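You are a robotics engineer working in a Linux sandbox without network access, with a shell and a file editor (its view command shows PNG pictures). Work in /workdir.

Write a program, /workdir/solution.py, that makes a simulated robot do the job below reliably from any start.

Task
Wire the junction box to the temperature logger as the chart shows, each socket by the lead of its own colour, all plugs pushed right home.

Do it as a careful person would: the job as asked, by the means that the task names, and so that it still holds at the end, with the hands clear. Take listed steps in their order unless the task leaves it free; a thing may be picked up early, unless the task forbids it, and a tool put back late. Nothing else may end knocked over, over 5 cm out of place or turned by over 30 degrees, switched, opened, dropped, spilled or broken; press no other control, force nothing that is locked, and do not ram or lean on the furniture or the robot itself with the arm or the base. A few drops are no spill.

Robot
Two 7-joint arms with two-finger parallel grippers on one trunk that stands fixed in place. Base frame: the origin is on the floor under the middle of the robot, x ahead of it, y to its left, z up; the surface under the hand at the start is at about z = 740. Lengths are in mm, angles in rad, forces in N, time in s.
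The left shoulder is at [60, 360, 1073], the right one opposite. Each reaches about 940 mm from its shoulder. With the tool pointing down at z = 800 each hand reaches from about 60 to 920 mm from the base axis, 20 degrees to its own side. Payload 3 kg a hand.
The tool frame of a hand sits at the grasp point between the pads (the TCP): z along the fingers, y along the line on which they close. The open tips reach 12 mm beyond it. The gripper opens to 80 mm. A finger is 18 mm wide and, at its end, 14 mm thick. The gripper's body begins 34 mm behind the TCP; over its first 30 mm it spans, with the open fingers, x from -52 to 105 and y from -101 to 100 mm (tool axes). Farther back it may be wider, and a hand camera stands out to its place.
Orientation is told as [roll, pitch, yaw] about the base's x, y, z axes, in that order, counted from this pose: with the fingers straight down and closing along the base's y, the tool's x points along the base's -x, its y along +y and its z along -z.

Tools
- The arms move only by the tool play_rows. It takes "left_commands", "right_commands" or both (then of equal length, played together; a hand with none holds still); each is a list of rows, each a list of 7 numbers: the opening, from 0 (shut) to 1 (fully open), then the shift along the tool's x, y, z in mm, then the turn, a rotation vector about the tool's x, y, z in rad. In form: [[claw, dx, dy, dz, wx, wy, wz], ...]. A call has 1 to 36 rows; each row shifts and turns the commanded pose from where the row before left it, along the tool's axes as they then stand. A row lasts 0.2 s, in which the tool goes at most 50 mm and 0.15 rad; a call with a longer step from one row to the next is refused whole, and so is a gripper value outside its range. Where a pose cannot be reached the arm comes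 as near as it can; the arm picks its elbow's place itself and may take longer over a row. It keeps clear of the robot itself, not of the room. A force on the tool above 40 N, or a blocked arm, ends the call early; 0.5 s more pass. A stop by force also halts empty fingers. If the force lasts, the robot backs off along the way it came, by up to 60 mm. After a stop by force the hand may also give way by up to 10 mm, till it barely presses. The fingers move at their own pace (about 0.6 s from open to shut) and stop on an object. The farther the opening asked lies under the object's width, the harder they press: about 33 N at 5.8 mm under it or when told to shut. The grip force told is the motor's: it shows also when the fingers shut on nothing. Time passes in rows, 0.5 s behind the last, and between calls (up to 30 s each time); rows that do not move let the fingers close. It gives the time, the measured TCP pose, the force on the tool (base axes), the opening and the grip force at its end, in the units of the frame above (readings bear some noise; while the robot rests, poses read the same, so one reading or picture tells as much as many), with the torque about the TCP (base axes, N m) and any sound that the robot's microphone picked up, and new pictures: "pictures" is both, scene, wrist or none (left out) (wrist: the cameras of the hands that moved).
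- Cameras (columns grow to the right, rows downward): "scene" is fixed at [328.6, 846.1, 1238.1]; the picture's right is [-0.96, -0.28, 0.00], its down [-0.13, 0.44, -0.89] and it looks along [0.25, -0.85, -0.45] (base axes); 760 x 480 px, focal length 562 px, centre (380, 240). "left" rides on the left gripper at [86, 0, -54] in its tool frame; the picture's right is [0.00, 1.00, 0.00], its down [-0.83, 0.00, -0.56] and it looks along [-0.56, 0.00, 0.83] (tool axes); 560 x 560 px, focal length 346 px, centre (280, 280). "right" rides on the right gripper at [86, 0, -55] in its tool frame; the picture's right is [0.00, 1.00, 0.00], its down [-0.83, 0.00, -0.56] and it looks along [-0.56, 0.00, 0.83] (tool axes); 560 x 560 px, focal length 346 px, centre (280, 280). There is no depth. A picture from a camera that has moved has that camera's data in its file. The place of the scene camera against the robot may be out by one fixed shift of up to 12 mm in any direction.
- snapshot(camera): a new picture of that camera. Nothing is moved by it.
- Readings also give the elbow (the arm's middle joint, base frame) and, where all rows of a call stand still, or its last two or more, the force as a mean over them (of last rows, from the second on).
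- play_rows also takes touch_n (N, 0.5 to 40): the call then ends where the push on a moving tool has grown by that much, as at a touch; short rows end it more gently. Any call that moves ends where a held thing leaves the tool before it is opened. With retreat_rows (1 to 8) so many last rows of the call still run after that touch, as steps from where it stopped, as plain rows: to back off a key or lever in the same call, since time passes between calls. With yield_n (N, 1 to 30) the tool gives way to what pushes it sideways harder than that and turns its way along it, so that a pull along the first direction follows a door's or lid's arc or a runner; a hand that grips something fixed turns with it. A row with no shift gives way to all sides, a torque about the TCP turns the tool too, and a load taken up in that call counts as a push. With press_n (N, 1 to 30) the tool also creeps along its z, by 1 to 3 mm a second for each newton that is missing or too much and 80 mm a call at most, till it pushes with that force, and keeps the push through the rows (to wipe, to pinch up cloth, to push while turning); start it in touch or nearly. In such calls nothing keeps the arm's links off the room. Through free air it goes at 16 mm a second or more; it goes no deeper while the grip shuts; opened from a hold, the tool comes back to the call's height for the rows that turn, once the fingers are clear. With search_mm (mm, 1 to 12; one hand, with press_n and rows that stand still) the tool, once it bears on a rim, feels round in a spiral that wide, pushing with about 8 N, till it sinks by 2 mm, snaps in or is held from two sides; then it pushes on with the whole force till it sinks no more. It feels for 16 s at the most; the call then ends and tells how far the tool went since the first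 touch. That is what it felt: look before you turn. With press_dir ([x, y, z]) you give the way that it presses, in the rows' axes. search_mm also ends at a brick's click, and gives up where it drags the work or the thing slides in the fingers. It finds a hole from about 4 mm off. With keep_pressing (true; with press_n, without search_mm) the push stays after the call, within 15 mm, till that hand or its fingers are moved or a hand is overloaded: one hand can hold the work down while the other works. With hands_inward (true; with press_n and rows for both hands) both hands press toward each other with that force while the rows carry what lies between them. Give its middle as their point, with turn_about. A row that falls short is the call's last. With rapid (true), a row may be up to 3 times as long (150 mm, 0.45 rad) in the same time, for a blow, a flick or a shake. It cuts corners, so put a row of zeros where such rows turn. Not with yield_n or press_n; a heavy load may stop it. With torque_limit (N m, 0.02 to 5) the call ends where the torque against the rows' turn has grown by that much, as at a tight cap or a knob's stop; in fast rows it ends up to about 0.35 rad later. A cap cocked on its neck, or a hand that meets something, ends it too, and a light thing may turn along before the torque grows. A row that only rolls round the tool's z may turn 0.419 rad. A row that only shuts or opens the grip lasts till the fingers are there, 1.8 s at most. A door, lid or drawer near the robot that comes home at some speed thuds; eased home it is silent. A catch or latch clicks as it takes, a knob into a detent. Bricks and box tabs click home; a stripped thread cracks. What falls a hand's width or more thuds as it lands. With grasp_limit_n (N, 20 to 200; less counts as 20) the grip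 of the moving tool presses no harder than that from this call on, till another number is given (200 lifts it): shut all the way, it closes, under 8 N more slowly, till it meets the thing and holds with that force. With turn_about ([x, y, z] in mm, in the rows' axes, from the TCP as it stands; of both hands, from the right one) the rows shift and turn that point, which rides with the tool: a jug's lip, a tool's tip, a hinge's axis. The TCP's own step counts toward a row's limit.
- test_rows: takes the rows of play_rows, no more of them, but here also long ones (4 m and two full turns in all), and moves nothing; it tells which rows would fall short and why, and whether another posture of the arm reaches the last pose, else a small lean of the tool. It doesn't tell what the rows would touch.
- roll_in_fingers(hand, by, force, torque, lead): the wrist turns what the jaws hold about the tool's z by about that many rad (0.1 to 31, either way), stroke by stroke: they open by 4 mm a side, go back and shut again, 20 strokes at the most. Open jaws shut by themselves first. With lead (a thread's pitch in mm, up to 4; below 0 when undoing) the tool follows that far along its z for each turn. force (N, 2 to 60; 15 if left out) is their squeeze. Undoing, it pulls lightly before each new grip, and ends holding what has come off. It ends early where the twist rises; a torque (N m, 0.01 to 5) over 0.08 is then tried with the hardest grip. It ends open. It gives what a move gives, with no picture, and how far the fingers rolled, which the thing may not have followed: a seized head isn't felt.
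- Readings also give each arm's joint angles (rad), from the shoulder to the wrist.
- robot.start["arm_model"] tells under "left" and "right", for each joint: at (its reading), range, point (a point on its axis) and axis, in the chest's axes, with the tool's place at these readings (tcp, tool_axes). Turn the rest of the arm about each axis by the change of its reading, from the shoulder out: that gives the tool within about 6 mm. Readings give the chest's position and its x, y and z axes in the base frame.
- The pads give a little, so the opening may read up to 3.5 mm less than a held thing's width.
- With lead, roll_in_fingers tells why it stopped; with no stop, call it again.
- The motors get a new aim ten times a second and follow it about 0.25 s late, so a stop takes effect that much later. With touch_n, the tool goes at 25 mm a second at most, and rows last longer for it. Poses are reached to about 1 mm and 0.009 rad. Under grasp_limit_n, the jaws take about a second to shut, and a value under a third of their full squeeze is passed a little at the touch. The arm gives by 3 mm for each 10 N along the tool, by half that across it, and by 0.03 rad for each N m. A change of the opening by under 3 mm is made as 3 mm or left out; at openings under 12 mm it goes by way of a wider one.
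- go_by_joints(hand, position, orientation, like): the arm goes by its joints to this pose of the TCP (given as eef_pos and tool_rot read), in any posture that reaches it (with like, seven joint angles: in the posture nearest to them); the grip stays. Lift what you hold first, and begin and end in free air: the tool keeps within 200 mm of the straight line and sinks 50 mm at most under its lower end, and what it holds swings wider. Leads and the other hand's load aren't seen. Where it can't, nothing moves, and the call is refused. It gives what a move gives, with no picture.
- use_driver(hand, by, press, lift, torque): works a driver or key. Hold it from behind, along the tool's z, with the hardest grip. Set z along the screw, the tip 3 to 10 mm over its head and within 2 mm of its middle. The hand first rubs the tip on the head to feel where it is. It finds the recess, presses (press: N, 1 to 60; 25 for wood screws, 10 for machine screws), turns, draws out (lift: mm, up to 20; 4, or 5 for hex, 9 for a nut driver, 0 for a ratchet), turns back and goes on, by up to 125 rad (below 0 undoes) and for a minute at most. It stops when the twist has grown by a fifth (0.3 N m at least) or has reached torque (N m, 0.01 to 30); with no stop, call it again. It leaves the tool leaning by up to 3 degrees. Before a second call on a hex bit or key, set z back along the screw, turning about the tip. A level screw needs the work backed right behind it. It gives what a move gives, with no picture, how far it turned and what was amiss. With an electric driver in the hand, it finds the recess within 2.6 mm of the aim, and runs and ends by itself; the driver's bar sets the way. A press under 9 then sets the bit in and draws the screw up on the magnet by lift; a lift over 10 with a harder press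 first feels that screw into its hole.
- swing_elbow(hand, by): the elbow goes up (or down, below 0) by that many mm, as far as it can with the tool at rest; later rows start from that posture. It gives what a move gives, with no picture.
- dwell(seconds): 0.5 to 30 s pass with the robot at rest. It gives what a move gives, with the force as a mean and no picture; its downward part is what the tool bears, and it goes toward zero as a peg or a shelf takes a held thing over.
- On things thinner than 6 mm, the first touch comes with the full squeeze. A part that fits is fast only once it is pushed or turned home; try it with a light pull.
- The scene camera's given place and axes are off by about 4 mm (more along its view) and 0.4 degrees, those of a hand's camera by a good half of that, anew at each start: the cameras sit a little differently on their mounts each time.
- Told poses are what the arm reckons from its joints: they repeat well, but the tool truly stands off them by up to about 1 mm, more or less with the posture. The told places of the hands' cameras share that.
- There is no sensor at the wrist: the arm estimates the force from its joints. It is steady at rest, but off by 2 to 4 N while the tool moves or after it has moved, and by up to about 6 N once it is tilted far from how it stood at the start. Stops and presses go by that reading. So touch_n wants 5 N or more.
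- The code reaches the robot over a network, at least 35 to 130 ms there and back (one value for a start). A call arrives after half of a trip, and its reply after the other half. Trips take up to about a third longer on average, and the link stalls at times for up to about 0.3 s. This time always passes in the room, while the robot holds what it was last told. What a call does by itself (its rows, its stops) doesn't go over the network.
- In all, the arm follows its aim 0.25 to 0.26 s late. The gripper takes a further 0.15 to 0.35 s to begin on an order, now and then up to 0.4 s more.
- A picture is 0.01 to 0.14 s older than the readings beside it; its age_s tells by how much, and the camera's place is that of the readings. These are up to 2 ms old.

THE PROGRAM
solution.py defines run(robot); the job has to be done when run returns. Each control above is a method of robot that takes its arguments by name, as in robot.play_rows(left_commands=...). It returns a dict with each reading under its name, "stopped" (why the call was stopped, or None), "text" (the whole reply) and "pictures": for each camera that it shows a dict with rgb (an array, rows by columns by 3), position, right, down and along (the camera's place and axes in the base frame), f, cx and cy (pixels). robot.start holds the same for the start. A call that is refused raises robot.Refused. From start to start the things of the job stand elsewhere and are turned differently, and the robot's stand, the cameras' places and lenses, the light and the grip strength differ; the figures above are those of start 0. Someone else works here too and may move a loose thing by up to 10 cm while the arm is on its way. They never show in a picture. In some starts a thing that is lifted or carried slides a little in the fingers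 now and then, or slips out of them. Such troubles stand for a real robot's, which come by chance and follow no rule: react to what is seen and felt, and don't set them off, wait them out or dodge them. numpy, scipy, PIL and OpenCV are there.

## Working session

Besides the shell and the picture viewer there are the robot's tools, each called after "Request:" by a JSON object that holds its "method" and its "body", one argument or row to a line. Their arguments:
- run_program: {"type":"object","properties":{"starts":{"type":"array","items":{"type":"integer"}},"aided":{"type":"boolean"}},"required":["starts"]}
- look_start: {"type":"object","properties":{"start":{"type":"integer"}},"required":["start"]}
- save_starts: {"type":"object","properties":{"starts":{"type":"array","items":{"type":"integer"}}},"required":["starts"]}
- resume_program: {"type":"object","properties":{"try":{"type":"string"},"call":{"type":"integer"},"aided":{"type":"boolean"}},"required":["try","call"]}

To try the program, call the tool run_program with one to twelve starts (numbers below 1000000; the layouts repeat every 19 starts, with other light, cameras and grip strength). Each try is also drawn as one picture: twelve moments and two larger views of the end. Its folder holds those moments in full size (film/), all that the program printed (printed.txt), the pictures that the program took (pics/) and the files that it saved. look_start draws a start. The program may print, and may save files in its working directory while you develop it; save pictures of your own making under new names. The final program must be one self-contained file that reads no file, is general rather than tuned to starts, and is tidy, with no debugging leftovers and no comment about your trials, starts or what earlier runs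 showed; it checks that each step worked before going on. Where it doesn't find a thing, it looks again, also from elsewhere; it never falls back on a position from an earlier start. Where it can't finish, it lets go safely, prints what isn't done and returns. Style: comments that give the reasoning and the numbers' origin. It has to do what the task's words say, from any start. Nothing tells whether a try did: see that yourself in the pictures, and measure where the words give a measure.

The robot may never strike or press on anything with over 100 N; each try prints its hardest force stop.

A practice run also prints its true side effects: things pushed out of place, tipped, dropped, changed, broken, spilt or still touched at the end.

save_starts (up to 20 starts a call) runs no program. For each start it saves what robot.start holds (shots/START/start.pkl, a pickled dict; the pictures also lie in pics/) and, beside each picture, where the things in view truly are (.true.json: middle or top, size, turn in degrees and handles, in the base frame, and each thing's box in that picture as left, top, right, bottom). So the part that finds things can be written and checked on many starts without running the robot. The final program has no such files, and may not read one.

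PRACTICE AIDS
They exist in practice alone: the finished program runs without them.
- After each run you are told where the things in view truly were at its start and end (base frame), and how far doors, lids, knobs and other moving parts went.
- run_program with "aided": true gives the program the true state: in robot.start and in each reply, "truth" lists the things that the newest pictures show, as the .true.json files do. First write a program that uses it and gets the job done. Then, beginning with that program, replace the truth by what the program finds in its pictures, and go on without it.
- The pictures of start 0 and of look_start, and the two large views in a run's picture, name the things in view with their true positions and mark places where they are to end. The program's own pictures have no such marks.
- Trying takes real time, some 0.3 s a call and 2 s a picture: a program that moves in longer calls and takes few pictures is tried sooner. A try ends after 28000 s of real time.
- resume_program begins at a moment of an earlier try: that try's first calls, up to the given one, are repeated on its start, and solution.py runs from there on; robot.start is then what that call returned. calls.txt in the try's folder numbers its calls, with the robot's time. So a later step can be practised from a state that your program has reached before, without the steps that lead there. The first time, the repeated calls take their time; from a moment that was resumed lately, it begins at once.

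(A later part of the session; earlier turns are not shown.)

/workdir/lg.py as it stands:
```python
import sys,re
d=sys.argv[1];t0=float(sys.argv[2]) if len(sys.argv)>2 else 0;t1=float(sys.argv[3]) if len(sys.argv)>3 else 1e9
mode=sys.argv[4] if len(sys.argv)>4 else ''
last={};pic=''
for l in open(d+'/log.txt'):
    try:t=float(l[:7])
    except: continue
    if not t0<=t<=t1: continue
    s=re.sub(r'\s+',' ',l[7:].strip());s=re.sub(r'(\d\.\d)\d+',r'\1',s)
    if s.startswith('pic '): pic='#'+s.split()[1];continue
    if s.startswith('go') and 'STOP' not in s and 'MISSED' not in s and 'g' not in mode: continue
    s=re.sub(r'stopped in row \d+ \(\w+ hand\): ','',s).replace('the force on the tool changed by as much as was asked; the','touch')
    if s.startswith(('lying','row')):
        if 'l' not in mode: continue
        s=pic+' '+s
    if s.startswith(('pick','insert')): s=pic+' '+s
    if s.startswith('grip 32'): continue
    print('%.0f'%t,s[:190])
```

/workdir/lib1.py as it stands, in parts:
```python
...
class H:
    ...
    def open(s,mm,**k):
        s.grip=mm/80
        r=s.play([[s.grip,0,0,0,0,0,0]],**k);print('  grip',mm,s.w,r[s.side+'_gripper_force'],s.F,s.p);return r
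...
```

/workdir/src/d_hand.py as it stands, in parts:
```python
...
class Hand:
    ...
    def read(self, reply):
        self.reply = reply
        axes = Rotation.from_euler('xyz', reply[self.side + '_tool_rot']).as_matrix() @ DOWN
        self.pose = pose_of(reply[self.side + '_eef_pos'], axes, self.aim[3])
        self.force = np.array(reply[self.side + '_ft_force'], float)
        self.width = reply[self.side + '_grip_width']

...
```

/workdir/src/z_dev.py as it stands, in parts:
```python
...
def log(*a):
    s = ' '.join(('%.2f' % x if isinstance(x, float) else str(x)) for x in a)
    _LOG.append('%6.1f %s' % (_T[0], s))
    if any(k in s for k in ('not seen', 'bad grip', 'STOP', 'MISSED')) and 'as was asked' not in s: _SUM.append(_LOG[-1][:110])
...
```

```bash
cd /workdir; cat > pushes.py <<'EOF'
import re,sys,glob,numpy as np
np.set_printoptions(precision=2,suppress=True,linewidth=200)
def arrs(l): return [np.array(a.split(),float) for a in re.findall(r'\[([-\d\. e]+)\]',l)]
rows=[]
for d in sorted(sum([glob.glob(g) for g in sys.argv[1:]],[])):
    L=open(d+'/log.txt').read().split('\n');ins=[];gos=[];step='';pic=0
    for l in L:
        if '== connect' in l: step=' '.join(l.split()[3:5])
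        if ' pic ' in l: pic=int(l.split()[2])
        if 'insert: held' in l: ins.append(arrs(l))
        if ' go ' in l: gos.append(l)
        if 'push 5.0' in l:
            depth=float(l.split()[4]);F=arrs(l)[0]
            g3=arrs(gos[-2]);g5=arrs(gos[-1]);side=gos[-1].split()[2]
            a,b=ins[-2],ins[-1]
            rows.append((d[5:],step,side,depth,F,a,b,g3,g5,pic))
if __name__=='__main__':
    for d,step,side,depth,F,a,b,g3,g5,pic in rows:
        if depth<2: print(d,step,side,'#%d'%pic,'depth',depth,'F',F,'held',b[0],b[1],'dheld',b[0]-a[0],'sock z %.1f'%b[2][2],'dsock',b[2]-a[2],'miss3',g3[1][1:3],'miss5',g5[1][1:3])
    for side in ('left','right'):
        ok=[r for r in rows if r[3]>=2 and r[2]==side]
        print(side,len(ok),'blocked',sum(r[3]<2 and r[2]==side for r in rows),'F',np.mean([r[4] for r in ok],0),np.std([r[4] for r in ok],0),'miss3',np.mean([r[7][1][:3] for r in ok],0),np.std([r[7][1][:3] for r in ok],0),'miss5',np.mean([r[8][1][:3] for r in ok],0),np.std([r[8][1][:3] for r in ok],0))
        print('   dheld',np.mean([r[6][0]-r[5][0] for r in ok],0),np.std([r[6][0]-r[5][0] for r in ok],0),'dsock',np.mean([r[6][2]-r[5][2] for r in ok],0),np.std([r[6][2]-r[5][2] for r in ok],0),'sock z',np.mean([r[6][2][2] for r in ok]),np.std([r[6][2][2] for r in ok]))
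EOF
python3 pushes.py 'runs/008*' 'runs/009*'; python3 lg.py runs/009_start21 385 470 g | cut -c1-170
```

```text
008_start8 green logger left #40 depth -0.9 F [-20.    6.7   4.3] held [-2.81 -0.79  5.53] [-0.14  2.71  1.15] dheld [-0.42  0.17 -0.06] sock z 775.1 dsock [ 0.82  0.04 -0.13] miss3 [ 0.73 -0.56] miss5 [-0.07 -0.96]
008_start8 green logger left #42 depth 0.4 F [-20.5   4.1   6. ] held [-2.69 -0.13  5.59] [-0.16  2.71  1.05] dheld [0.02 0.67 0.09] sock z 775.0 dsock [ 0.54  0.37 -0.59] miss3 [-0.06 -0.91] miss5 [-0.15  0.49]
009_start19 purple junction left #47 depth -0.5 F [-19.2  -0.4   4.9] held [-6.43 -1.13  0.42] [-0.16 -0.06 -0.07] dheld [-0.39  0.2   0.16] sock z 774.6 dsock [ 0.29  0.13 -0.2 ] miss3 [-0.38 -0.68] miss5 [-0.1  -0.58]
009_start19 purple junction left #49 depth -0.3 F [-20.1   0.4   6.6] held [-5.69 -1.16  0.34] [-0.04 -0.14 -0.08] dheld [ 0.04  0.33 -0.08] sock z 774.7 dsock [-0.05  0.08 -0.21] miss3 [-0.16 -0.64] miss5 [-0.38  0.66]
009_start21 orange logger right #60 depth -0.2 F [-17.   -2.2   7.1] held [-3.6   0.51 -0.43] [-0.31 -0.61 -0.48] dheld [ 0.19 -0.02 -0.13] sock z 775.0 dsock [ 0.6   0.32 -0.23] miss3 [ 0.04 -0.22] miss5 [-0.11  0.18]
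009_start22 green logger right #38 depth 0.4 F [-13.1  -3.4   3.7] held [-3.54  0.28  0.48] [ 0.91 -0.41  0.28] dheld [ 0.1  -0.48  0.22] sock z 774.1 dsock [ 0.33 -0.58 -0.55] miss3 [0.6  0.39] miss5 [0.13 0.49]
009_start23 green logger right #38 depth 1.1 F [-12.2  -3.8   4.1] held [-4.25 -0.25  0.85] [ 0.27  6.63 -0.02] dheld [-0.47 -0.28  0.24] sock z 775.3 dsock [-0.09 -0.18 -0.13] miss3 [-0.88 -1.02] miss5 [ 0.01 -0.12]
009_start23 purple junction left #49 depth -0.8 F [-20.9   1.9   5.3] held [-2.22  0.58 -1.11] [-0.3   0.16  0.03] dheld [-0.07 -0.01 -0.21] sock z 775.3 dsock [ 0.34 -0.06 -0.05] miss3 [ 0.4  -0.92] miss5 [ 0.03 -0.62]
009_start23 purple logger right #56 depth -1.2 F [-21.1  -5.5   5.6] held [-3.24  0.45 -0.81] [0.32 0.23 0.13] dheld [ 0.07  0.36 -0.47] sock z 775.1 dsock [0.63 0.11 0.04] miss3 [-0.14 -0.35] miss5 [-0.2  -0.95]
009_start24 purple junction left #47 depth -0.5 F [-19.1   2.8   2.6] held [-3.48  0.    0.07] [-0.64  0.26 -0.09] dheld [-0.01  0.74 -0.06] sock z 774.5 dsock [ 0.37  0.09 -0.17] miss3 [ 0.23 -0.67] miss5 [-0.48 -0.67]
009_start26 purple logger right #52 depth -0.3 F [-18.2  -3.7   6.3] held [-1.73  0.49 -1.19] [ 0.35 -0.78 -0.15] dheld [-0.11  0.18 -0.18] sock z 775.2 dsock [ 0.83 -0.09 -0.22] miss3 [-0.12 -0.14] miss5 [0.54 0.36]
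009_start26 purple logger right #54 depth -0.8 F [-20.7  -5.4   7.9] held [-1.43  0.25 -0.88] [ 0.16 -0.92 -0.05] dheld [ 0.26 -0.22  0.4 ] sock z 774.8 dsock [ 1.28 -0.36 -0.89] miss3 [ 0.28 -0.18] miss5 [0.44 0.22]
009_start26 purple logger right #56 depth 0.2 F [-18.6  -4.1   7. ] held [-1.67  0.1  -1.45] [ 0.04 -1.27 -0.39] dheld [-0.16 -0.25 -0.31] sock z 775.4 dsock [ 0.56 -0.06 -0.24] miss3 [-0.07 -0.43] miss5 [-0.01  0.87]
009_start29 black junction left #27 depth -1.1 F [-20.7   1.6   6. ] held [-1.48  0.98  7.31] [0.25 1.58 0.02] dheld [ 0.31 -0.11 -0.49] sock z 774.0 dsock [0.21 0.03 0.15] miss3 [-0.18 -0.12] miss5 [-0.86 -0.12]
left 75 blocked 7 F [-5.    0.33  2.68] [2.02 1.34 1.38] miss3 [-0.13 -0.01 -0.28] [0.41 0.34 0.46] miss5 [-0.94 -0.08  0.86] [0.77 0.2  0.24]
   dheld [-0.   -0.01 -0.04] [0.27 0.23 0.29] dsock [ 0.39 -0.02 -0.21] [0.35 0.19 0.31] sock z 774.6088 0.4801220955826407
right 45 blocked 7 F [-5.12 -1.31  2.64] [1.82 1.13 1.  ] miss3 [-0.27 -0.05 -0.39] [0.43 0.35 0.42] miss5 [-1.32  0.17  0.74] [0.41 0.19 0.26]
   dheld [-0.03  0.01  0.06] [0.24 0.26 0.34] dsock [ 0.43 -0.02 -0.22] [0.33 0.22 0.26] sock z 775.0106666666666 0.4123989438503607
386 go left [ 577.4 -137.6 975. 0. 0. 0. ] miss [ 0.1 -0.0 -1.3 0.0 -0.1 0. ] F [ 1.7 -0.2 1.7] w 79.6 str 639 q7 59
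386 == connect purple logger 2 try 0
386 direct right 0
392 go left [480. 480. 950. 0. 0. 0.] miss [-0.1 0.2 -0.2 0. -0.1 0. ] F [ 0.2 -1.3 -0.6] w 79.6 str 359 q7 -21
397 go right [ 545.4 -217.2 804.6 -88.1 0. 0. ] miss [-0.0 0.2 -0.7 0.1 -0.2 0.1] F [0.3 1.1 0.6] w 32.2 str 423 q7 115
397 #52 pick: seen [ 544.6 -222.0 763.1] -88.4 tilt [0.4 0.2] expected [ 545.5 -220.2 763. ] -88.1
398 go right [ 544.5 -219.1 778.6 -88.4 0.4 0. ] miss [-0.2 0.1 0.1 0.1 -0.1 0.1] F [ 0. 0.9 -0.2] w 32.2 str 426 q7 112
401 go right [ 544.5 -219.1 762.6 -88.4 0.4 0. ] miss [-0.6 -0.3 -0.3 0.1 -0.0 0. ] F [ 1. 0.9 -0.2] w 32.2 str 430 q7 103
401 grip 0 24.5 [1.5 1.1 0.1]
403 go right STOP the held thing left the tool; the commanded pose is now the [ 637.6 -109.6 798.8 0.5 -0.0 -0.2] miss [ -92.9 -109.1 -0.2 -88.2 0.4 0.4] F [ 0.5 0.8 -0.3
406 go right [ 544.7 -218.7 838.6 -87.7 0.4 0.2] miss [-0.3 0.2 -0.1 0. 0. 0. ] F [ 0.6 0.9 -0.5] w 32.0 str 418 q7 103
410 go right [ 577.2 -135.9 975. 0. 0. 0. ] miss [ 0.7 -0.4 -0.5 0.1 0.1 -0.1] F [0.6 1.1 0.1] w 79.9 str 488 q7 24
410 == connect purple logger 2 try 1
410 direct right 0
416 go right [ 544.1 -221.5 804.6 -87.8 0. 0. ] miss [ 0. 0.4 0.4 -0.1 -0.1 -0.1] F [0.1 0.9 0.7] w 32.6 str 420 q7 101
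416 #54 pick: seen [ 543.8 -224.7 763.4] -88.0 tilt [0.0 0.1] expected [ 544.2 -224.5 763. ] -87.8
417 go right [ 543.7 -222.0 778.6 -88.0 0.0 0. ] miss [ 0.5 0.5 -0.2 0.1 -0.1 -0.1] F [-0.7 1.3 0.4] w 32.6 str 424 q7 101
419 go right [ 543.7 -222.0 762.6 -88.0 0.0 0. ] miss [ 0.2 0.2 -0. 0.1 -0.1 -0.1] F [0.6 0.3 0.9] w 32.4 str 428 q7 100
419 grip 0 24.5 [1.3 0.3 0.1]
424 go right [ 637.1 -110.3 799.1 0.5 -0.1 -0.2] miss [ 0.1 0.2 -0.9 0. 0.0 -0.1] F [-0.6 0.3 -0.2] w 24.5 str 546 q7 32
425 go right [ 637.1 -110.3 781.1 0.5 -0.1 -0.2] miss [-0.1 0.2 0.1 -0.0 0.0 -0.1] F [ 1.2 -0.9 0.2] w 24.5 str 548 q7 32
425 #55 insert: held [-3.2 0.1 -0.8] [ 0.6 -0.3 -0.3] holes 0.9 socket [ 701.3 -110.7 775.3] [-0.7 -0.5 0.3]
426 go right [ 646.3 -111.3 781.0 1.0 -0.3 -0.3] miss [-0.5 0.2 -0.1 -0.0 0.1 -0.0] F [-0.7 0.7 -0.1] w 24.5 str 557 q7 32
426 #56 insert: held [-3.5 0.3 -0.7] [ 0.5 -0.2 -0.2] holes 0.9 socket [ 702.1 -110.4 774.9] [ 0.0 -0.2 -0.0]
428 go right [ 663.9 -111.1 780.7 0.9 -0.2 -0.2] miss [ 0.1 -0.2 -0.0 0.0 0.1 -0.1] F [-0.3 1.1 0.2] w 24.5 str 573 q7 30
429 go right [ 671.9 -111.1 780.7 0.9 -0.2 -0.2] miss [-0.8 0.2 1.1 -0.0 0.0 0.0] F [-2.4 -0.3 1.9] w 24.5 str 580 q7 30
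429 push 5.0 depth 4.2 [-2.4 -0.3 1.9]
431 go right [ 682.4 -111.0 780.7 0.9 -0.2 -0.2] miss [-3. 0.2 1.2 0.0 -0.0 0.0] F [-8.7 -1.7 3. ] w 24.5 str 590 q7 30 ['heard: snap']
431 push 15.5 depth 12.5 [-8.7 -1.7 3. ] SNAP
432 go right [ 679.4 -111.0 780.7 0.9 -0.2 -0.2] miss [-0. 0.1 1.2 0.0 0.0 0.0] F [-1. -0.3 1.5] w 24.5 str 587 q7 30
434 go right [ 679.4 -111.0 820.7 0.9 -0.2 -0.2] miss [-0.5 0.2 -0.5 0.0 0.0 0.0] F [-0.5 1.4 -0.4] w 32.4 str 583 q7 30
436 go right [ 577.2 -137.7 975. 0. 0. 0. ] miss [-0.4 -0.2 -0.4 0. -0. 0.1] F [ 0.8 -0.3 0.6] w 79.9 str 488 q7 26
436 == connect orange logger 3 try 0
436 direct right 0
443 go right [ 507.5 -285.8 804.6 -90.1 0. 0. ] miss [ 0.0 -0.6 0. 0.3 -0.1 -0.1] F [-1.2 1.2 0.1] w 31.7 str 371 q7 102
443 #58 pick: seen [ 507.3 -289.7 762.8] -89.6 tilt [-0.3 -0. ] expected [ 507.5 -288.8 763. ] -90.1
444 go right [ 507.3 -286.6 778.6 -89.6 0. 0. ] miss [ 0.1 0.2 -0.2 -0.2 -0.1 -0.1] F [ 0.6 0.5 -0.1] w 31.7 str 376 q7 103
446 go right [ 507.3 -286.6 762.6 -89.6 0. 0. ] miss [ 0.1 -0.1 0.2 -0.2 -0.1 -0.1] F [-0.6 0.7 0.4] w 31.7 str 380 q7 103
446 grip 0 24.5 [0.4 1.2 0.6]
451 go right [ 637.9 -165.4 799.2 0.6 0.1 -0.1] miss [-0.0 -0.2 -0.6 0.0 0.0 0.2] F [-0.2 0.8 -0.6] w 24.5 str 526 q7 32
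452 go right [ 637.9 -165.4 781.2 0.6 0.1 -0.1] miss [-0.5 0.4 -0.2 -0.1 0.1 0.4 ] F [-1.4 0.6 -0.5] w 24.5 str 528 q7 33
452 #59 insert: held [-3.7 0.5 -0.3 ] [-0.2 -0.6 -0.3] holes 0.9 socket [ 702.3 -165.4 775.2] [-0.2 -0.2 0.2]
454 go right [ 646.8 -166.3 781.4 0.1 -0.6 -0.3] miss [-0.4 -0. -0.8 -0. -0.1 -0.2 ] F [ 0.2 0.5 -0.8] w 24.5 str 539 q7 33
454 #60 insert: held [-3.6 0.5 -0.4] [-0.3 -0.6 -0.4] holes 0.9 socket [ 702.9 -165.1 775.0] [0.3 0.1 0.0]
455 go right [ 664.5 -165.8 781.1 0.0 -0.6 -0.4] miss [ 0.1 0.0 -0.2 0.0 -0.2 0.0] F [-0.4 1.7 -0.8] w 24.5 str 556 q7 31
457 go right [ 672.5 -165.7 781.1 0.0 -0.6 -0.4] miss [-5.1 -0.1 0.1 0.1 -0.3 -0.0] F [-17. -2.2 7.1] w 24.5 str 564 q7 31
457 push 5.0 depth -0.2 [-17. -2.2 7.1]
457 go right [ 667.4 -165.8 781.1 0.0 -0.6 -0.4] miss [-0.2 -0.0 -0.1 0.0 -0.0 0.0] F [-2.4 0.4 2.6] w 24.5 str 559 q7 31
459 go right [ 637.5 -166.0 781.1 0.0 -0.6 -0.4] miss [-0.3 0.1 -0.5 0.1 -0.2 0.0] F [ 0.6 1.1 -0.2] w 24.5 str 531 q7 33
459 #61 insert: held [-3.6 0.2 -0.1] [-0.1 -0.8 -0.2] holes 0.9 socket [ 701.6 -165.6 775.4] [-0.9 -0.4 0.4]
460 go right [ 646.3 -166.2 781.8 0.2 -0.8 -0.2] miss [ 0.2 0.4 -0.4 0.0 -0.0 -0.1] F [-0.5 1.7 -0.2] w 24.5 str 539 q7 32
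460 #62 insert: held [-3.2 0.0 0.0] [-0.1 -0.8 -0.1] holes 0.9 socket [ 702.5 -165.6 774.8] [-0.0 -0.4 -0.1]
461 go right [ 664.5 -166.0 781.4 0.2 -0.8 -0.1] miss [ 0.2 -0.0 0.0 -0.0 0.0 -0.2] F [-0.3 0.2 -0.3] w 24.5 str 557 q7 31
463 go right [ 672.5 -165.9 781.4 0.2 -0.8 -0.1] miss [-1.2 0.1 0.8 -0.0 -0.0 0.1] F [-1.1 0.3 1.7] w 24.5 str 564 q7 30
463 push 5.0 depth 3.7 [-1.1 0.3 1.7]
465 go right [ 683.0 -165.8 781.4 0.2 -0.8 -0.1] miss [-2.7 0.0 0.6 0.0 -0.1 0.0] F [-8.1 -0.6 2.8] w 24.5 str 574 q7 30 ['heard: snap']
465 push 15.5 depth 12.7 [-8.1 -0.6 2.8] SNAP
465 go right [ 680.3 -165.9 781.4 0.2 -0.8 -0.1] miss [-0. 0.1 0.5 0.0 -0.0 0.1] F [-0.9 0.7 1. ] w 24.5 str 571 q7 30
468 go right [ 680.3 -165.9 821.4 0.2 -0.8 -0.1] miss [-0.2 0.2 -0.7 0.0 -0.0 0.0] F [0.2 1.3 0.1] w 32.4 str 567 q7 30
470 go right [ 577.4 -137.7 975. 0. 0. 0. ] miss [-1.0 -0.5 -0.8 0.1 -0. 0.1] F [0.5 0.1 0. ] w 79.9 str 488 q7 28
```

```bash
cd /workdir && grep -n "STOP\|MISSED" runs/009_start21/log.txt | cut -c1-420; grep -v "play_rows$\|snapshot$" runs/009_start21/calls.txt | head; cat runs/009_start21/printed.txt; ls runs/009_start21 | grep -v pkl; python3 lg.py runs/009_start21 0 390 l | grep -v " row \|insert: held" | cut -c1-150
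```

```text
44:  69.4      go right STOP stopped in row 8 (right hand): the force on the tool changed by as much as was asked; the  [594.58   9.2  767.28   0.6    0.12   9.15] miss [-0.08  1.4   2.82 -0.13  0.29 -0.04] F [-1.1 -0.9  1.6] w 24.30 str 555 q7 32 
150: 193.1      go left STOP stopped in row 9 (left hand): the force on the tool changed by as much as was asked; the c [593.89 135.73 762.6   -4.19   0.     0.  ] miss [ 0.21  0.17  3.8  -0.22 -0.    0.11] F [-1.  -1.2  2. ] w 31.70 str 502 q7 33 
335: 403.1      go right STOP stopped in row 5 (right hand): the held thing left the tool; the commanded pose is now the [ 637.61 -109.6   798.82    0.51   -0.02   -0.23] miss [ -92.91 -109.1    -0.22  -88.22    0.42    0.46] F [ 0.5  0.8 -0.3] w 0.00 str 546 q7 103 
All ten plugs are home.
t 516.0 pics 69 connect 16 aside 4 tries 11 snaps 10
 403.1      go right STOP stopped in row 5 (right hand): the held thing left the tool; the commanded pose is n
calls.txt
film
film.png
log.txt
pics
printed.txt
solution.py
4 #1 lying green 575,312/91; black 613,376/91; purple 537,375/90; pink 651,313/91
9 #2 lying purple 544,-223/-90; black 620,-222/-89; pink 658,-285/-90
21 camera error right [1.0 3.4 0.0]
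32 camera error left [-1.8 0.6 -0.1]
36 chart {'green': 1, 'pink': 0, 'orange': 3, 'purple': 2, 'black': 5} (array([0.9, 0.9, 0.9, 0.9, 1. ], dtype=float32), array([0.4 , 1.0, 0.9, 0.7, 0
39 #8 lying orange 501,311/91; purple 539,376/90; green 577,312/90; black 614,377/90; pink 653,313/92
44 #9 lying orange 509,-287/-90; purple 546,-223/-89; green 584,-286/-89; black 621,-222/-89; pink 660,-285/-90
44 == connect pink logger 0 try 0
44 move aside right [ 658.2 -282.1 767.2 -89.6 0. 9.2] to [598.1 10.5 763. ] 0.5
56 #10 pick: seen [ 659.4 -287.8 762.8] -89.4 tilt [-0.0 0.3] expected [ 659.6 -285.1 763. ] -89.6
59 grip 0 24.8 [-0.3 1.3 -0.1]
69 go right STOP touch [594.5 9.2 767.2 0.6 0.1 9.1] miss [-0.0 1.4 2.8 -0.1 0.2 -0.0] F [-1.1 -0.9 1.6] w 24.3 str 555 q7 32
74 #11 lying orange 507,-289/-89; green 583,-288/-90; purple 545,-225/-90; black 620,-222/-91; pink 599,11/3
74 == connect pink logger 0 try 1
74 direct right 0
79 #12 pick: seen [597.5 10.1 764.1] 3.4 tilt [-2.0 -0.0] expected [598.5 10.6 763. ] 2.8
83 grip 0 24.5 [0.1 1.3 0.6]
91 push 5.0 depth 3.3 [-5.9 0.4 3.7]
93 push 15.5 depth 13.2 [-11.5 -2.7 6.2] SNAP
99 #15 lying orange 507,-289/-90; green 583,-288/-90; purple 545,-225/-90; black 621,-222/-91
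106 #16 lying orange 501,311/91; purple 538,376/90; green 577,312/91; black 614,377/91; pink 654,314/106
106 == connect pink junction box 1 try 0
106 move aside left [652.9 310.2 767.5 -74.4 0. 9.7] to [558.0 241.8 763. ] 0.7
113 #17 pick: seen [653.5 312.7 762.2] 105.0 tilt [-0.3 -0.2] expected [653.5 313.5 763. ] 105.5
122 grip 0 24.8 [ 1.1 -1.1 0.8]
136 #18 lying orange 502,312/91; green 577,313/91; purple 539,376/91; black 615,377/90; pink 559,244/0
136 == connect pink junction box 1 try 1
136 direct left 0
140 #19 pick: seen [558.4 243.4 764.2] 0.2 tilt [ 0.1 -7.0] expected [559.3 244.1 763. ] 0.0
144 grip 0 24.1 [ 0.2 -3.2 -1.5]
153 push 5.0 depth 5.3 [-1.9 -2.3 2.8]
155 push 15.5 depth 13.1 [-9. -1.5 3.1] SNAP
160 #22 lying orange 501,311/91; purple 539,376/91; green 577,312/91; black 614,377/90
160 == connect black junction box 4 try 0
160 move aside left [613.7 373.6 765.7 90.3 0. -6.2] to [596.0 133.1 763. ] 0.5
167 #23 pick: seen [614.1 376.2 762.9] 90.7 tilt [0.3 0.1] expected [614.4 376.6 763. ] 90.3
171 grip 0 24.7 [ 0.7 -1.5 0.7]
185 #24 lying orange 502,312/91; purple 539,376/91; green 576,313/87; black 597,136/-4
185 == connect black junction box 4 try 1
185 direct left 0
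189 #25 pick: seen [596.4 135.5 763.4] -4.1 tilt [-2.5 0.0] expected [597.4 136.4 763. ] -4.1
193 go left STOP touch c [593.8 135.7 762.6 -4.1 0. 0. ] miss [ 0.2 0.1 3.8 -0.2 -0. 0.1] F [-1. -1.2 2. ] w 31.7 str 502 q7 33
193 grip 0 24.3 [-1.3 -1.5 0.6]
202 push 5.0 depth 3.6 [-7.7 -1.9 2.5]
204 push 15.5 depth 13.3 [-9.5 -2.2 4.5] SNAP
209 #28 lying orange 502,312/90; purple 539,376/91; green 577,313/87
214 #29 lying orange 509,-287/-90; green 584,-286/-90; purple 546,-223/-89; black 621,-220/-91
214 == connect black logger 5 try 0
214 move aside right [ 620.4 -216.9 765.7 -91.0 0. 6.2] to [ 608.3 -156.0 763. ] 0.2
226 #30 pick: seen [ 620.5 -221.5 763.6 ] -91.3 tilt [0.1 0.3] expected [ 621.0 -219.9 763. ] -91.0
230 grip 0 24.7 [ 0.1 -0.1 0.6]
243 #31 lying orange 507,-289/-89; green 583,-288/-89; purple 545,-225/-90; black 610,-166/-13
243 == connect black logger 5 try 1
243 direct right 0
247 #32 pick: seen [ 608.7 -165.9 763.8] -12.6 tilt [-0.6 0.0] expected [ 609.9 -166.3 763. ] -12.8
251 grip 0 24.5 [-0.2 -0.2 -0.3]
260 push 5.0 depth 3.6 [-5.5 -0.1 3.7]
262 push 15.5 depth 13.4 [-7.8 -0.1 3.2] SNAP
268 #35 lying orange 508,-289/-89; green 583,-288/-90; purple 545,-225/-89
268 == connect green logger 1 try 0
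268 direct right 0
275 #36 pick: seen [ 583.2 -288.8 763.1] -89.2 tilt [0.0 0.3] expected [ 583.4 -288.3 763. ] -89.7
278 grip 0 24.5 [0.6 0.8 1. ]
290 #37 lying orange 507,-289/-89; green 584,-288/-90; purple 545,-225/-89
290 == connect green logger 1 try 1
290 direct right 0
296 #38 pick: seen [ 583.6 -288.7 763.1] -89.7 tilt [-0.1 -0.2] expected [ 583.6 -288.3 763. ] -89.7
299 grip 0 24.5 [ 1.7 1.1 -0.1]
310 push 5.0 depth 3.4 [-4.8 0.1 3.4]
312 push 15.5 depth 12.8 [-7.3 -1. 3.7] SNAP
318 #41 lying orange 507,-289/-90; purple 545,-225/-89
325 #42 lying orange 501,312/91; purple 539,376/91; green 577,310/88
325 == connect green junction box 0 try 0
325 direct left 0
332 #43 pick: seen [576.1 309.9 762.7 ] 88.8 tilt [-0.1 0.2] expected [576.6 310.4 763. ] 88.4
335 grip 0 24.5 [ 0.1 -0.6 -0.6]
346 push 5.0 depth 3.4 [-5.8 -0.5 3.2]
348 push 15.5 depth 13.2 [-8.8 -1.2 3.8] SNAP
353 #46 lying orange 501,312/91; purple 539,376/91
353 == connect purple junction box 3 try 0
353 direct left 0
359 #47 pick: seen [538.1 375.9 762.6] 90.4 tilt [0.1 0.0] expected [538.5 375.9 763. ] 90.5
363 grip 0 24.5 [-0.3 -0.7 -1.3]
374 push 5.0 depth 3.9 [-6.7 -0.8 2.8]
376 push 15.5 depth 13.3 [-7.3 1.4 2.3] SNAP
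381 #50 lying orange 501,312/91
386 #51 lying orange 508,-287/-90; purple 546,-220/-88
386 == connect purple logger 2 try 0
386 direct right 0
```

```bash
cd /workdir && wc -l src/*.py && cat src/a_head.py src/b_vis.py
```

```text
   79 src/a_head.py
  226 src/b_vis.py
  258 src/c_sock.py
  140 src/d_hand.py
  511 src/e_job.py
   32 src/z_dev.py
 1246 total
"""Wire the junction box to the temperature logger as the chart shows.

The hands' cameras find the two rows of sockets, read the chart and find the plugs.
Each plug is gripped by its sides, lined up with its socket from pictures that show
both at once, pushed in till it snaps, and checked in a picture afterwards.

Lengths are in mm, forces in N and angles in degrees, all in the base frame.
"""
from collections import namedtuple

import cv2
import numpy as np
from scipy.optimize import least_squares, linear_sum_assignment
from scipy.spatial.transform import Rotation

# ---- The kit, as measured in close pictures and by touch ----
MAT_Z = 750.0                        # top of the mat on which everything lies
BOX_TOP = MAT_Z + 58
SOCKET_Z = MAT_Z + 25
PITCH = 55.0                         # from one socket to the next
HOLES = ((5.55, 2.6), (-5.55, 3.0))  # (place to the left, radius) of a socket's holes
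RING = 0.45                          # width of the pale ring round a hole
CHANNELS = 6
# A plug's frame sits in the middle of its label: x toward the pins, z out of the label.
LABEL = 8.0                          # half the side of the square label
NOSE, FLANK, THICK = 16.75, 12.5, 13.0   # body: half length, half width, thickness
PIN = 15.0                           # the pins stand out in front of the body
DEPTH = 13.5                         # and go this far into a socket
RELIEF = 10.0                        # the black sleeve behind it
LEAD = 550.0                         # cord between the two sleeves
LYING_Z = MAT_Z + THICK              # height of the label on the mat
SEATED_Z = SOCKET_Z + THICK / 2      # and in a socket
# Hue from, hue to and least saturation, once the mat is balanced to grey. Bright light
# makes pink paler and bluer. The fifth lead is black.
HUES = {'green': (100, 170, 0.22), 'pink': (298, 368, 0.16),
        'orange': (10, 48, 0.22), 'purple': (240, 298, 0.22)}
COLOURS = (*HUES, 'black')
# The letters K, N, S, E and J on their labels, as pen strokes through (y, x) in a plug's frame.
LETTERS = {'green': ((-4, -5), (-4, 5), (-4, 2), (3.5, -5), (-1, -1), (4, 5)),
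           'pink': ((-4, 5), (-4, -5), (4, 5), (4, -5)),
           'orange': ((3.5, -3.5), (0, -5), (-3.5, -3), (-2, -1), (2.5, 1), (3.5, 3), (0, 5), (-4, 3)),
           'purple': ((4, -5), (-3.5, -5), (-3.5, 0), (3.5, 0), (-3.5, 0), (-3.5, 5), (4, 5)),
           'black': ((-0.5, -5), (2, -5), (2, 3), (-0.5, 5), (-3.5, 3))}

UP = np.array([0.0, 0.0, 1.0])


def turn(axis, degrees):
    return Rotation.from_euler(axis, degrees, degrees=True).as_matrix()


def heading(yaw):
    return np.array([np.cos(np.radians(yaw)), np.sin(np.radians(yaw)), 0.0])


def wrap(degrees):
    return (degrees + 180) % 360 - 180


def apart(a, b):
    """Distance between two points as seen from above."""
    return float(np.hypot(a[0] - b[0], a[1] - b[1]))


def at_height(point, z):
    return np.array([point[0], point[1], z], float)


def lattice(xs, ys, zs):
    return np.stack(np.meshgrid(xs, ys, zs, indexing='ij'), -1).reshape(-1, 3).astype(float)


def peaks(score, floor, spacing):
    """Indices of the local maxima above floor, best first."""
    top = cv2.dilate(score, np.ones((spacing, spacing), np.uint8))
    found = np.argwhere((score >= top) & (score > floor))
    return sorted(map(tuple, found), key=lambda index: -score[index])


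# ---------------------------------------------------------------- pictures

class Picture:
    """One picture with its camera, balanced so that the usual grey in it is (1, 1, 1)."""

    def __init__(self, shot, shift=0.0):
        self.eye = np.array(shot['position'], float) + shift
        self.axes = np.array([shot['right'], shot['down'], shot['along']], float)
        self.f = shot['f']
        self.centre = np.array([shot['cx'], shot['cy']]) - 0.5   # pixel centres are whole
        rgb = shot['rgb'].astype(np.float32) + 4                 # keeps logarithms tame
        some = rgb[::4, ::4].reshape(-1, 3)
        grey = some[some.min(1) > 0.7 * some.max(1)]
        cast = np.median(grey / grey[:, 1:2], axis=0)
        self.rgb = (rgb / (cast * np.median(grey[:, 1]))).astype(np.float32)
        # Labels are white on colour, so they stand out best in the weakest channel;
        # holes are black on colour, so they do in the strongest.
        self.pale, self.bright = self.rgb.min(2), self.rgb.max(2)

    def pixel(self, points):
        local = (np.asarray(points, float) - self.eye) @ self.axes.T
        return self.centre + self.f * local[..., :2] / np.maximum(local[..., 2:], 1e-3)

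    def ray(self, pixels):
        flat = (np.asarray(pixels, float) - self.centre) / self.f
        return flat @ self.axes[:2] + self.axes[2]

    def slide(self, point, z):
        """The point at height z that looks as if it were at the given one."""
        return self.eye + (point - self.eye) * (z - self.eye[2]) / (point[2] - self.eye[2])

    def shows(self, points, margin=3):
        pixels = self.pixel(points)
        size = np.array(self.pale.shape[::-1])
        return np.all((pixels >= margin) & (pixels < size - margin), axis=-1)

    def sample(self, image, points):
        """Values of image where a 2-D array of points appears."""
        return read_at(image, self.pixel(points))

    def ground(self, z, around=None, half=(200, 360)):
        """A level 1 mm grid at height z; by default round the middle of the view."""
        if around is None:
            around = self.slide(self.eye + self.axes[2], z)
        xs, ys = (np.arange(-h, h + 1) + c for h, c in zip(half, around))
        return lattice(xs, ys, [z]).reshape(len(xs), len(ys), 3)


def read_at(image, pixels):
    pixels = np.clip(pixels, -1e4, 1e4).astype(np.float32)
    return cv2.remap(image, pixels[..., 0], pixels[..., 1], cv2.INTER_LINEAR,
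                     borderMode=cv2.BORDER_REPLICATE)


def colour_masks(rgb, dark):
    """Where each lead's colour shows. Black is what is dull and no brighter than dark."""
    hsv = cv2.cvtColor(np.ascontiguousarray(rgb, np.float32), cv2.COLOR_RGB2HSV)
    masks = {name: (hsv[..., 1] > vivid) & ((hsv[..., 0] - low) % 360 < high - low)
             for name, (low, high, vivid) in HUES.items()}
    masks['black'] = (hsv[..., 2] < dark) & (hsv[..., 1] < 0.3)
    return masks


def main_colour(rgb, dark):
    """The colour of most of these pixels, or None."""
    shares = {name: mask.mean() for name, mask in colour_masks(rgb, dark).items()}
    name = max(shares, key=shares.get)
    return name if shares[name] > 0.6 else None


# ---------------------------------------------------------------- plugs

class Plug(namedtuple('Plug', 'colour place axes')):
    @property
    def yaw(self):
        return float(np.degrees(np.arctan2(self.axes[1, 0], self.axes[0, 0])))

    def point(self, local):
        return self.place + np.asarray(local, float) @ self.axes.T

    @property
    def tail(self):
        return self.point([-NOSE - RELIEF, 0, -THICK / 2])

    def covers(self, points, margin):
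        """Which points lie over the plug, from its sleeve to its pins."""
        along, beside = ((points - self.place) @ turn('z', self.yaw)).T[:2]
        return ((along > -NOSE - RELIEF - margin) & (along < NOSE + PIN + margin)
                & (np.abs(beside) < FLANK + margin))


def fit_label(picture, place, axes, loose_mm, loose_deg):
    """Fit the label's four edges. The guess counts as far as the two looseness figures say.

    Returns the label's place and axes and the share of its rim that was found.
    """
    sides = np.array([[1, 0, 0], [0, 1, 0], [-1, 0, 0], [0, -1, 0]], float)
    steps = np.linspace(-0.8, 0.8, 11) * LABEL
    outward = np.repeat(sides, len(steps), axis=0)
    along = np.cross(UP, outward)
    rim = LABEL * outward + np.tile(steps, 4)[:, None] * along
    loose = np.r_[np.broadcast_to(loose_mm, 3), np.radians(np.broadcast_to(loose_deg, 3))]

    def pose(change):
        return place + change[:3], axes @ Rotation.from_rotvec(change[3:]).as_matrix()

    def pixels(change, local):
        origin, frame = pose(change)
        return picture.pixel(origin + local @ frame.T)

    light = picture.pale ** 2.2      # the lens blurs light, not picture values
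    change = np.zeros(6)
    for reach_mm in (2.5, 1.5, 0.8):
        start = pixels(change, rim)
        tangent = pixels(change, rim + along) - start
        normal = tangent[:, ::-1] * [1, -1] / np.linalg.norm(tangent, axis=1)[:, None]
        per_mm = np.sum((pixels(change, rim + outward) - start) * normal, axis=1)
        normal *= np.sign(per_mm)[:, None]
        reach = max(1.5, reach_mm * np.abs(per_mm).mean())
        offsets = np.arange(-reach, reach + 0.01, 0.25)
        line = start[:, None] + offsets[None, :, None] * normal[:, None]
        inner, outer = (read_at(light, line + side * normal[:, None]) for side in (-1, 1))
        fall = np.maximum(inner - outer, 0)
        # The letter has edges of the same sense; the label's is the outermost strong one.
        strong = fall >= 0.6 * fall.max(1, keepdims=True)
        crest = strong[:, 1:-1] & (fall[:, 1:-1] >= fall[:, :-2]) & (fall[:, 1:-1] > fall[:, 2:])
        last = len(offsets) - 2 - np.argmax(crest[:, ::-1], axis=1)
        each = np.arange(len(rim))
        near = np.abs(offsets[None] - offsets[last][:, None]) <= 1.5
        weight = near * np.maximum(fall - 0.7 * fall[each, last][:, None], 0) + 1e-9
        edge = start + (weight @ offsets / weight.sum(1))[:, None] * normal
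        seen = crest.any(1) & (fall[each, last] > 0.2 * inner[each, last])

        def misses(trial):
            return np.sum((pixels(trial, rim) - edge) * normal, axis=1)

        # An edge point is good to about 0.3 px.
        change = least_squares(lambda trial: np.r_[seen * misses(trial) / 0.3, trial / loose],
                               change, loss='soft_l1', x_scale=[1, 1, 1, 0.05, 0.05, 0.05]).x
    return (*pose(change), float(np.mean(seen & (np.abs(misses(change)) < 0.8))))


def body_colour(picture, place, axes):
    """The colour that frames a label, and the brightness of the label's white."""
    face = place + lattice(np.arange(-7, 8), np.arange(-7, 8), [0]) @ axes.T
    white = np.percentile(picture.sample(picture.bright, face[None]), 85)
    frame = lattice(np.arange(-11, 12), np.arange(-11, 12), [0])
    frame = place + frame[np.abs(frame).max(1) >= 10] @ axes.T
    # The black body is about a quarter as bright as its label, the mat over a half.
    return main_colour(picture.sample(picture.rgb, frame[None]), 0.42 * white), white


def letter_match(picture, plug):
    """How well the label shows its letter the right way up, from -1 to 1."""
    steps = np.arange(-26, 27) / 4
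    stroke = np.rint(np.array(LETTERS[plug.colour]) * 4 + 26).astype(np.int32)
    ink = cv2.blur(cv2.polylines(np.zeros((53, 53)), [stroke], False, 1, 8), (7, 7))
    seen = picture.sample(picture.bright, plug.point(lattice(steps, steps, [0])).reshape(53, 53, 3))
    return float(-np.corrcoef(ink.ravel(), seen.ravel())[0, 1])


def outline_match(picture, plug, white):
    """How well body, sleeve and the start of the cord cover their colours, from -1 up."""
    parts = ((plug.colour, (-NOSE - RELIEF - 7, -NOSE - RELIEF), 1.5, (-8, -5)),
             (plug.colour, (-NOSE, NOSE), FLANK, (-THICK, 0)),
             ('black', (-NOSE - RELIEF, -NOSE), 3.3, (-9.8, -3.2)),
             (None, (-LABEL - 1, LABEL + 1), LABEL + 1, (0, 0)))
    hulls = [picture.pixel(plug.point(lattice(xs, (-half, half), zs))) for _, xs, half, zs in parts]
    low = np.clip(np.vstack(hulls).min(0), 0, np.array(picture.pale.shape[::-1]) - 2).astype(int)
    high = np.maximum(np.vstack(hulls).max(0).astype(int), low) + 2
    masks = colour_masks(picture.rgb[low[1]:high[1], low[0]:high[0]], 0.36 * white)
    drawn = np.zeros(masks['black'].shape, np.uint8)
    for index, hull in enumerate(hulls):
        cv2.fillConvexPoly(drawn, cv2.convexHull(np.rint(hull - low).astype(np.int32)), index + 1)
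    # The small parts tell front from back, so they weigh as much as the body.
    shares = [2 * masks[part[0]][drawn == index + 1].mean() - 1 if np.any(drawn == index + 1) else 0
              for index, part in enumerate(parts[:3])]
    return float(np.dot(shares, (0.2, 0.5, 0.3)))


def find_plugs(picture, z, around=None, half=(200, 360)):
    """Plugs whose labels face up at about height z."""
    ground = picture.ground(z, around, half)
    pale = np.log(picture.sample(picture.pale ** 2 / picture.bright, ground))   # colour counts as dark
    pale = cv2.morphologyEx(pale, cv2.MORPH_CLOSE, np.ones((3, 3), np.uint8))   # fills the letter
    x, y = np.mgrid[-14:15, -14:15]
    angles = range(0, 90, 10)
    scores = []
    for angle in angles:
        steps = []
        for side in range(4):
            out = heading(angle + 90 * side)
            depth, beside = x * out[0] + y * out[1], np.abs(y * out[0] - x * out[1]) < 7
            inner = beside & (depth > 3) & (depth < 7.4)
            outer = beside & (depth > 8.8) & (depth < 12)
            steps.append(cv2.filter2D(pale, -1, inner / inner.sum() - outer / outer.sum()))
        # A cord may cross one side, so the weakest side counts for less than the next.
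        steps = np.sort(steps, axis=0)
        scores.append(0.4 * steps[0] + 0.6 * steps[1])
    scores = np.array(scores) * picture.shows(ground, 12)
    plugs = []
    for index in peaks(scores.max(0), 0.2, 21)[:35]:     # pink gives the least, 0.3 to 0.6
        axes = turn('z', angles[scores[:, index[0], index[1]].argmax()])
        if body_colour(picture, ground[index], axes)[0] is None:
            continue
        place, axes, found = fit_label(picture, ground[index], axes, 10, (5, 5, 15))
        colour, white = body_colour(picture, place, axes)
        if colour is None or found < 0.6:
            continue
        ways = [Plug(colour, place, axes @ turn('z', 90 * k)) for k in range(4)]
        # N and S look the same either way up; the outline settles that.
        matches = [letter_match(picture, way) + 0.5 * outline_match(picture, way, white) for way in ways]
        plug = ways[int(np.argmax(matches))]
        if letter_match(picture, plug) > 0.55:       # a clear label gives 0.9, other print 0.3
            plugs.append(plug)
            DBG.append((colour, place, found, float(scores.max(0)[index]), np.sort(matches)[::-1]))  # dbg
    return plugs
DBG = []  # dbg


def clutter(picture, ground, ignored):
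    """1 where a grid shows a lead not of the ignored colour, or bare table, or nothing."""
    rgb = picture.sample(picture.rgb, ground)
    mat = cv2.morphologyEx(cv2.medianBlur(rgb.max(2), 5), cv2.MORPH_CLOSE, np.ones((45, 45), np.uint8))
    busy = np.any([mask for name, mask in colour_masks(rgb, 0.55 * mat).items() if name != ignored], axis=0)
    return (busy | ~picture.shows(ground)).astype(np.float32)
```

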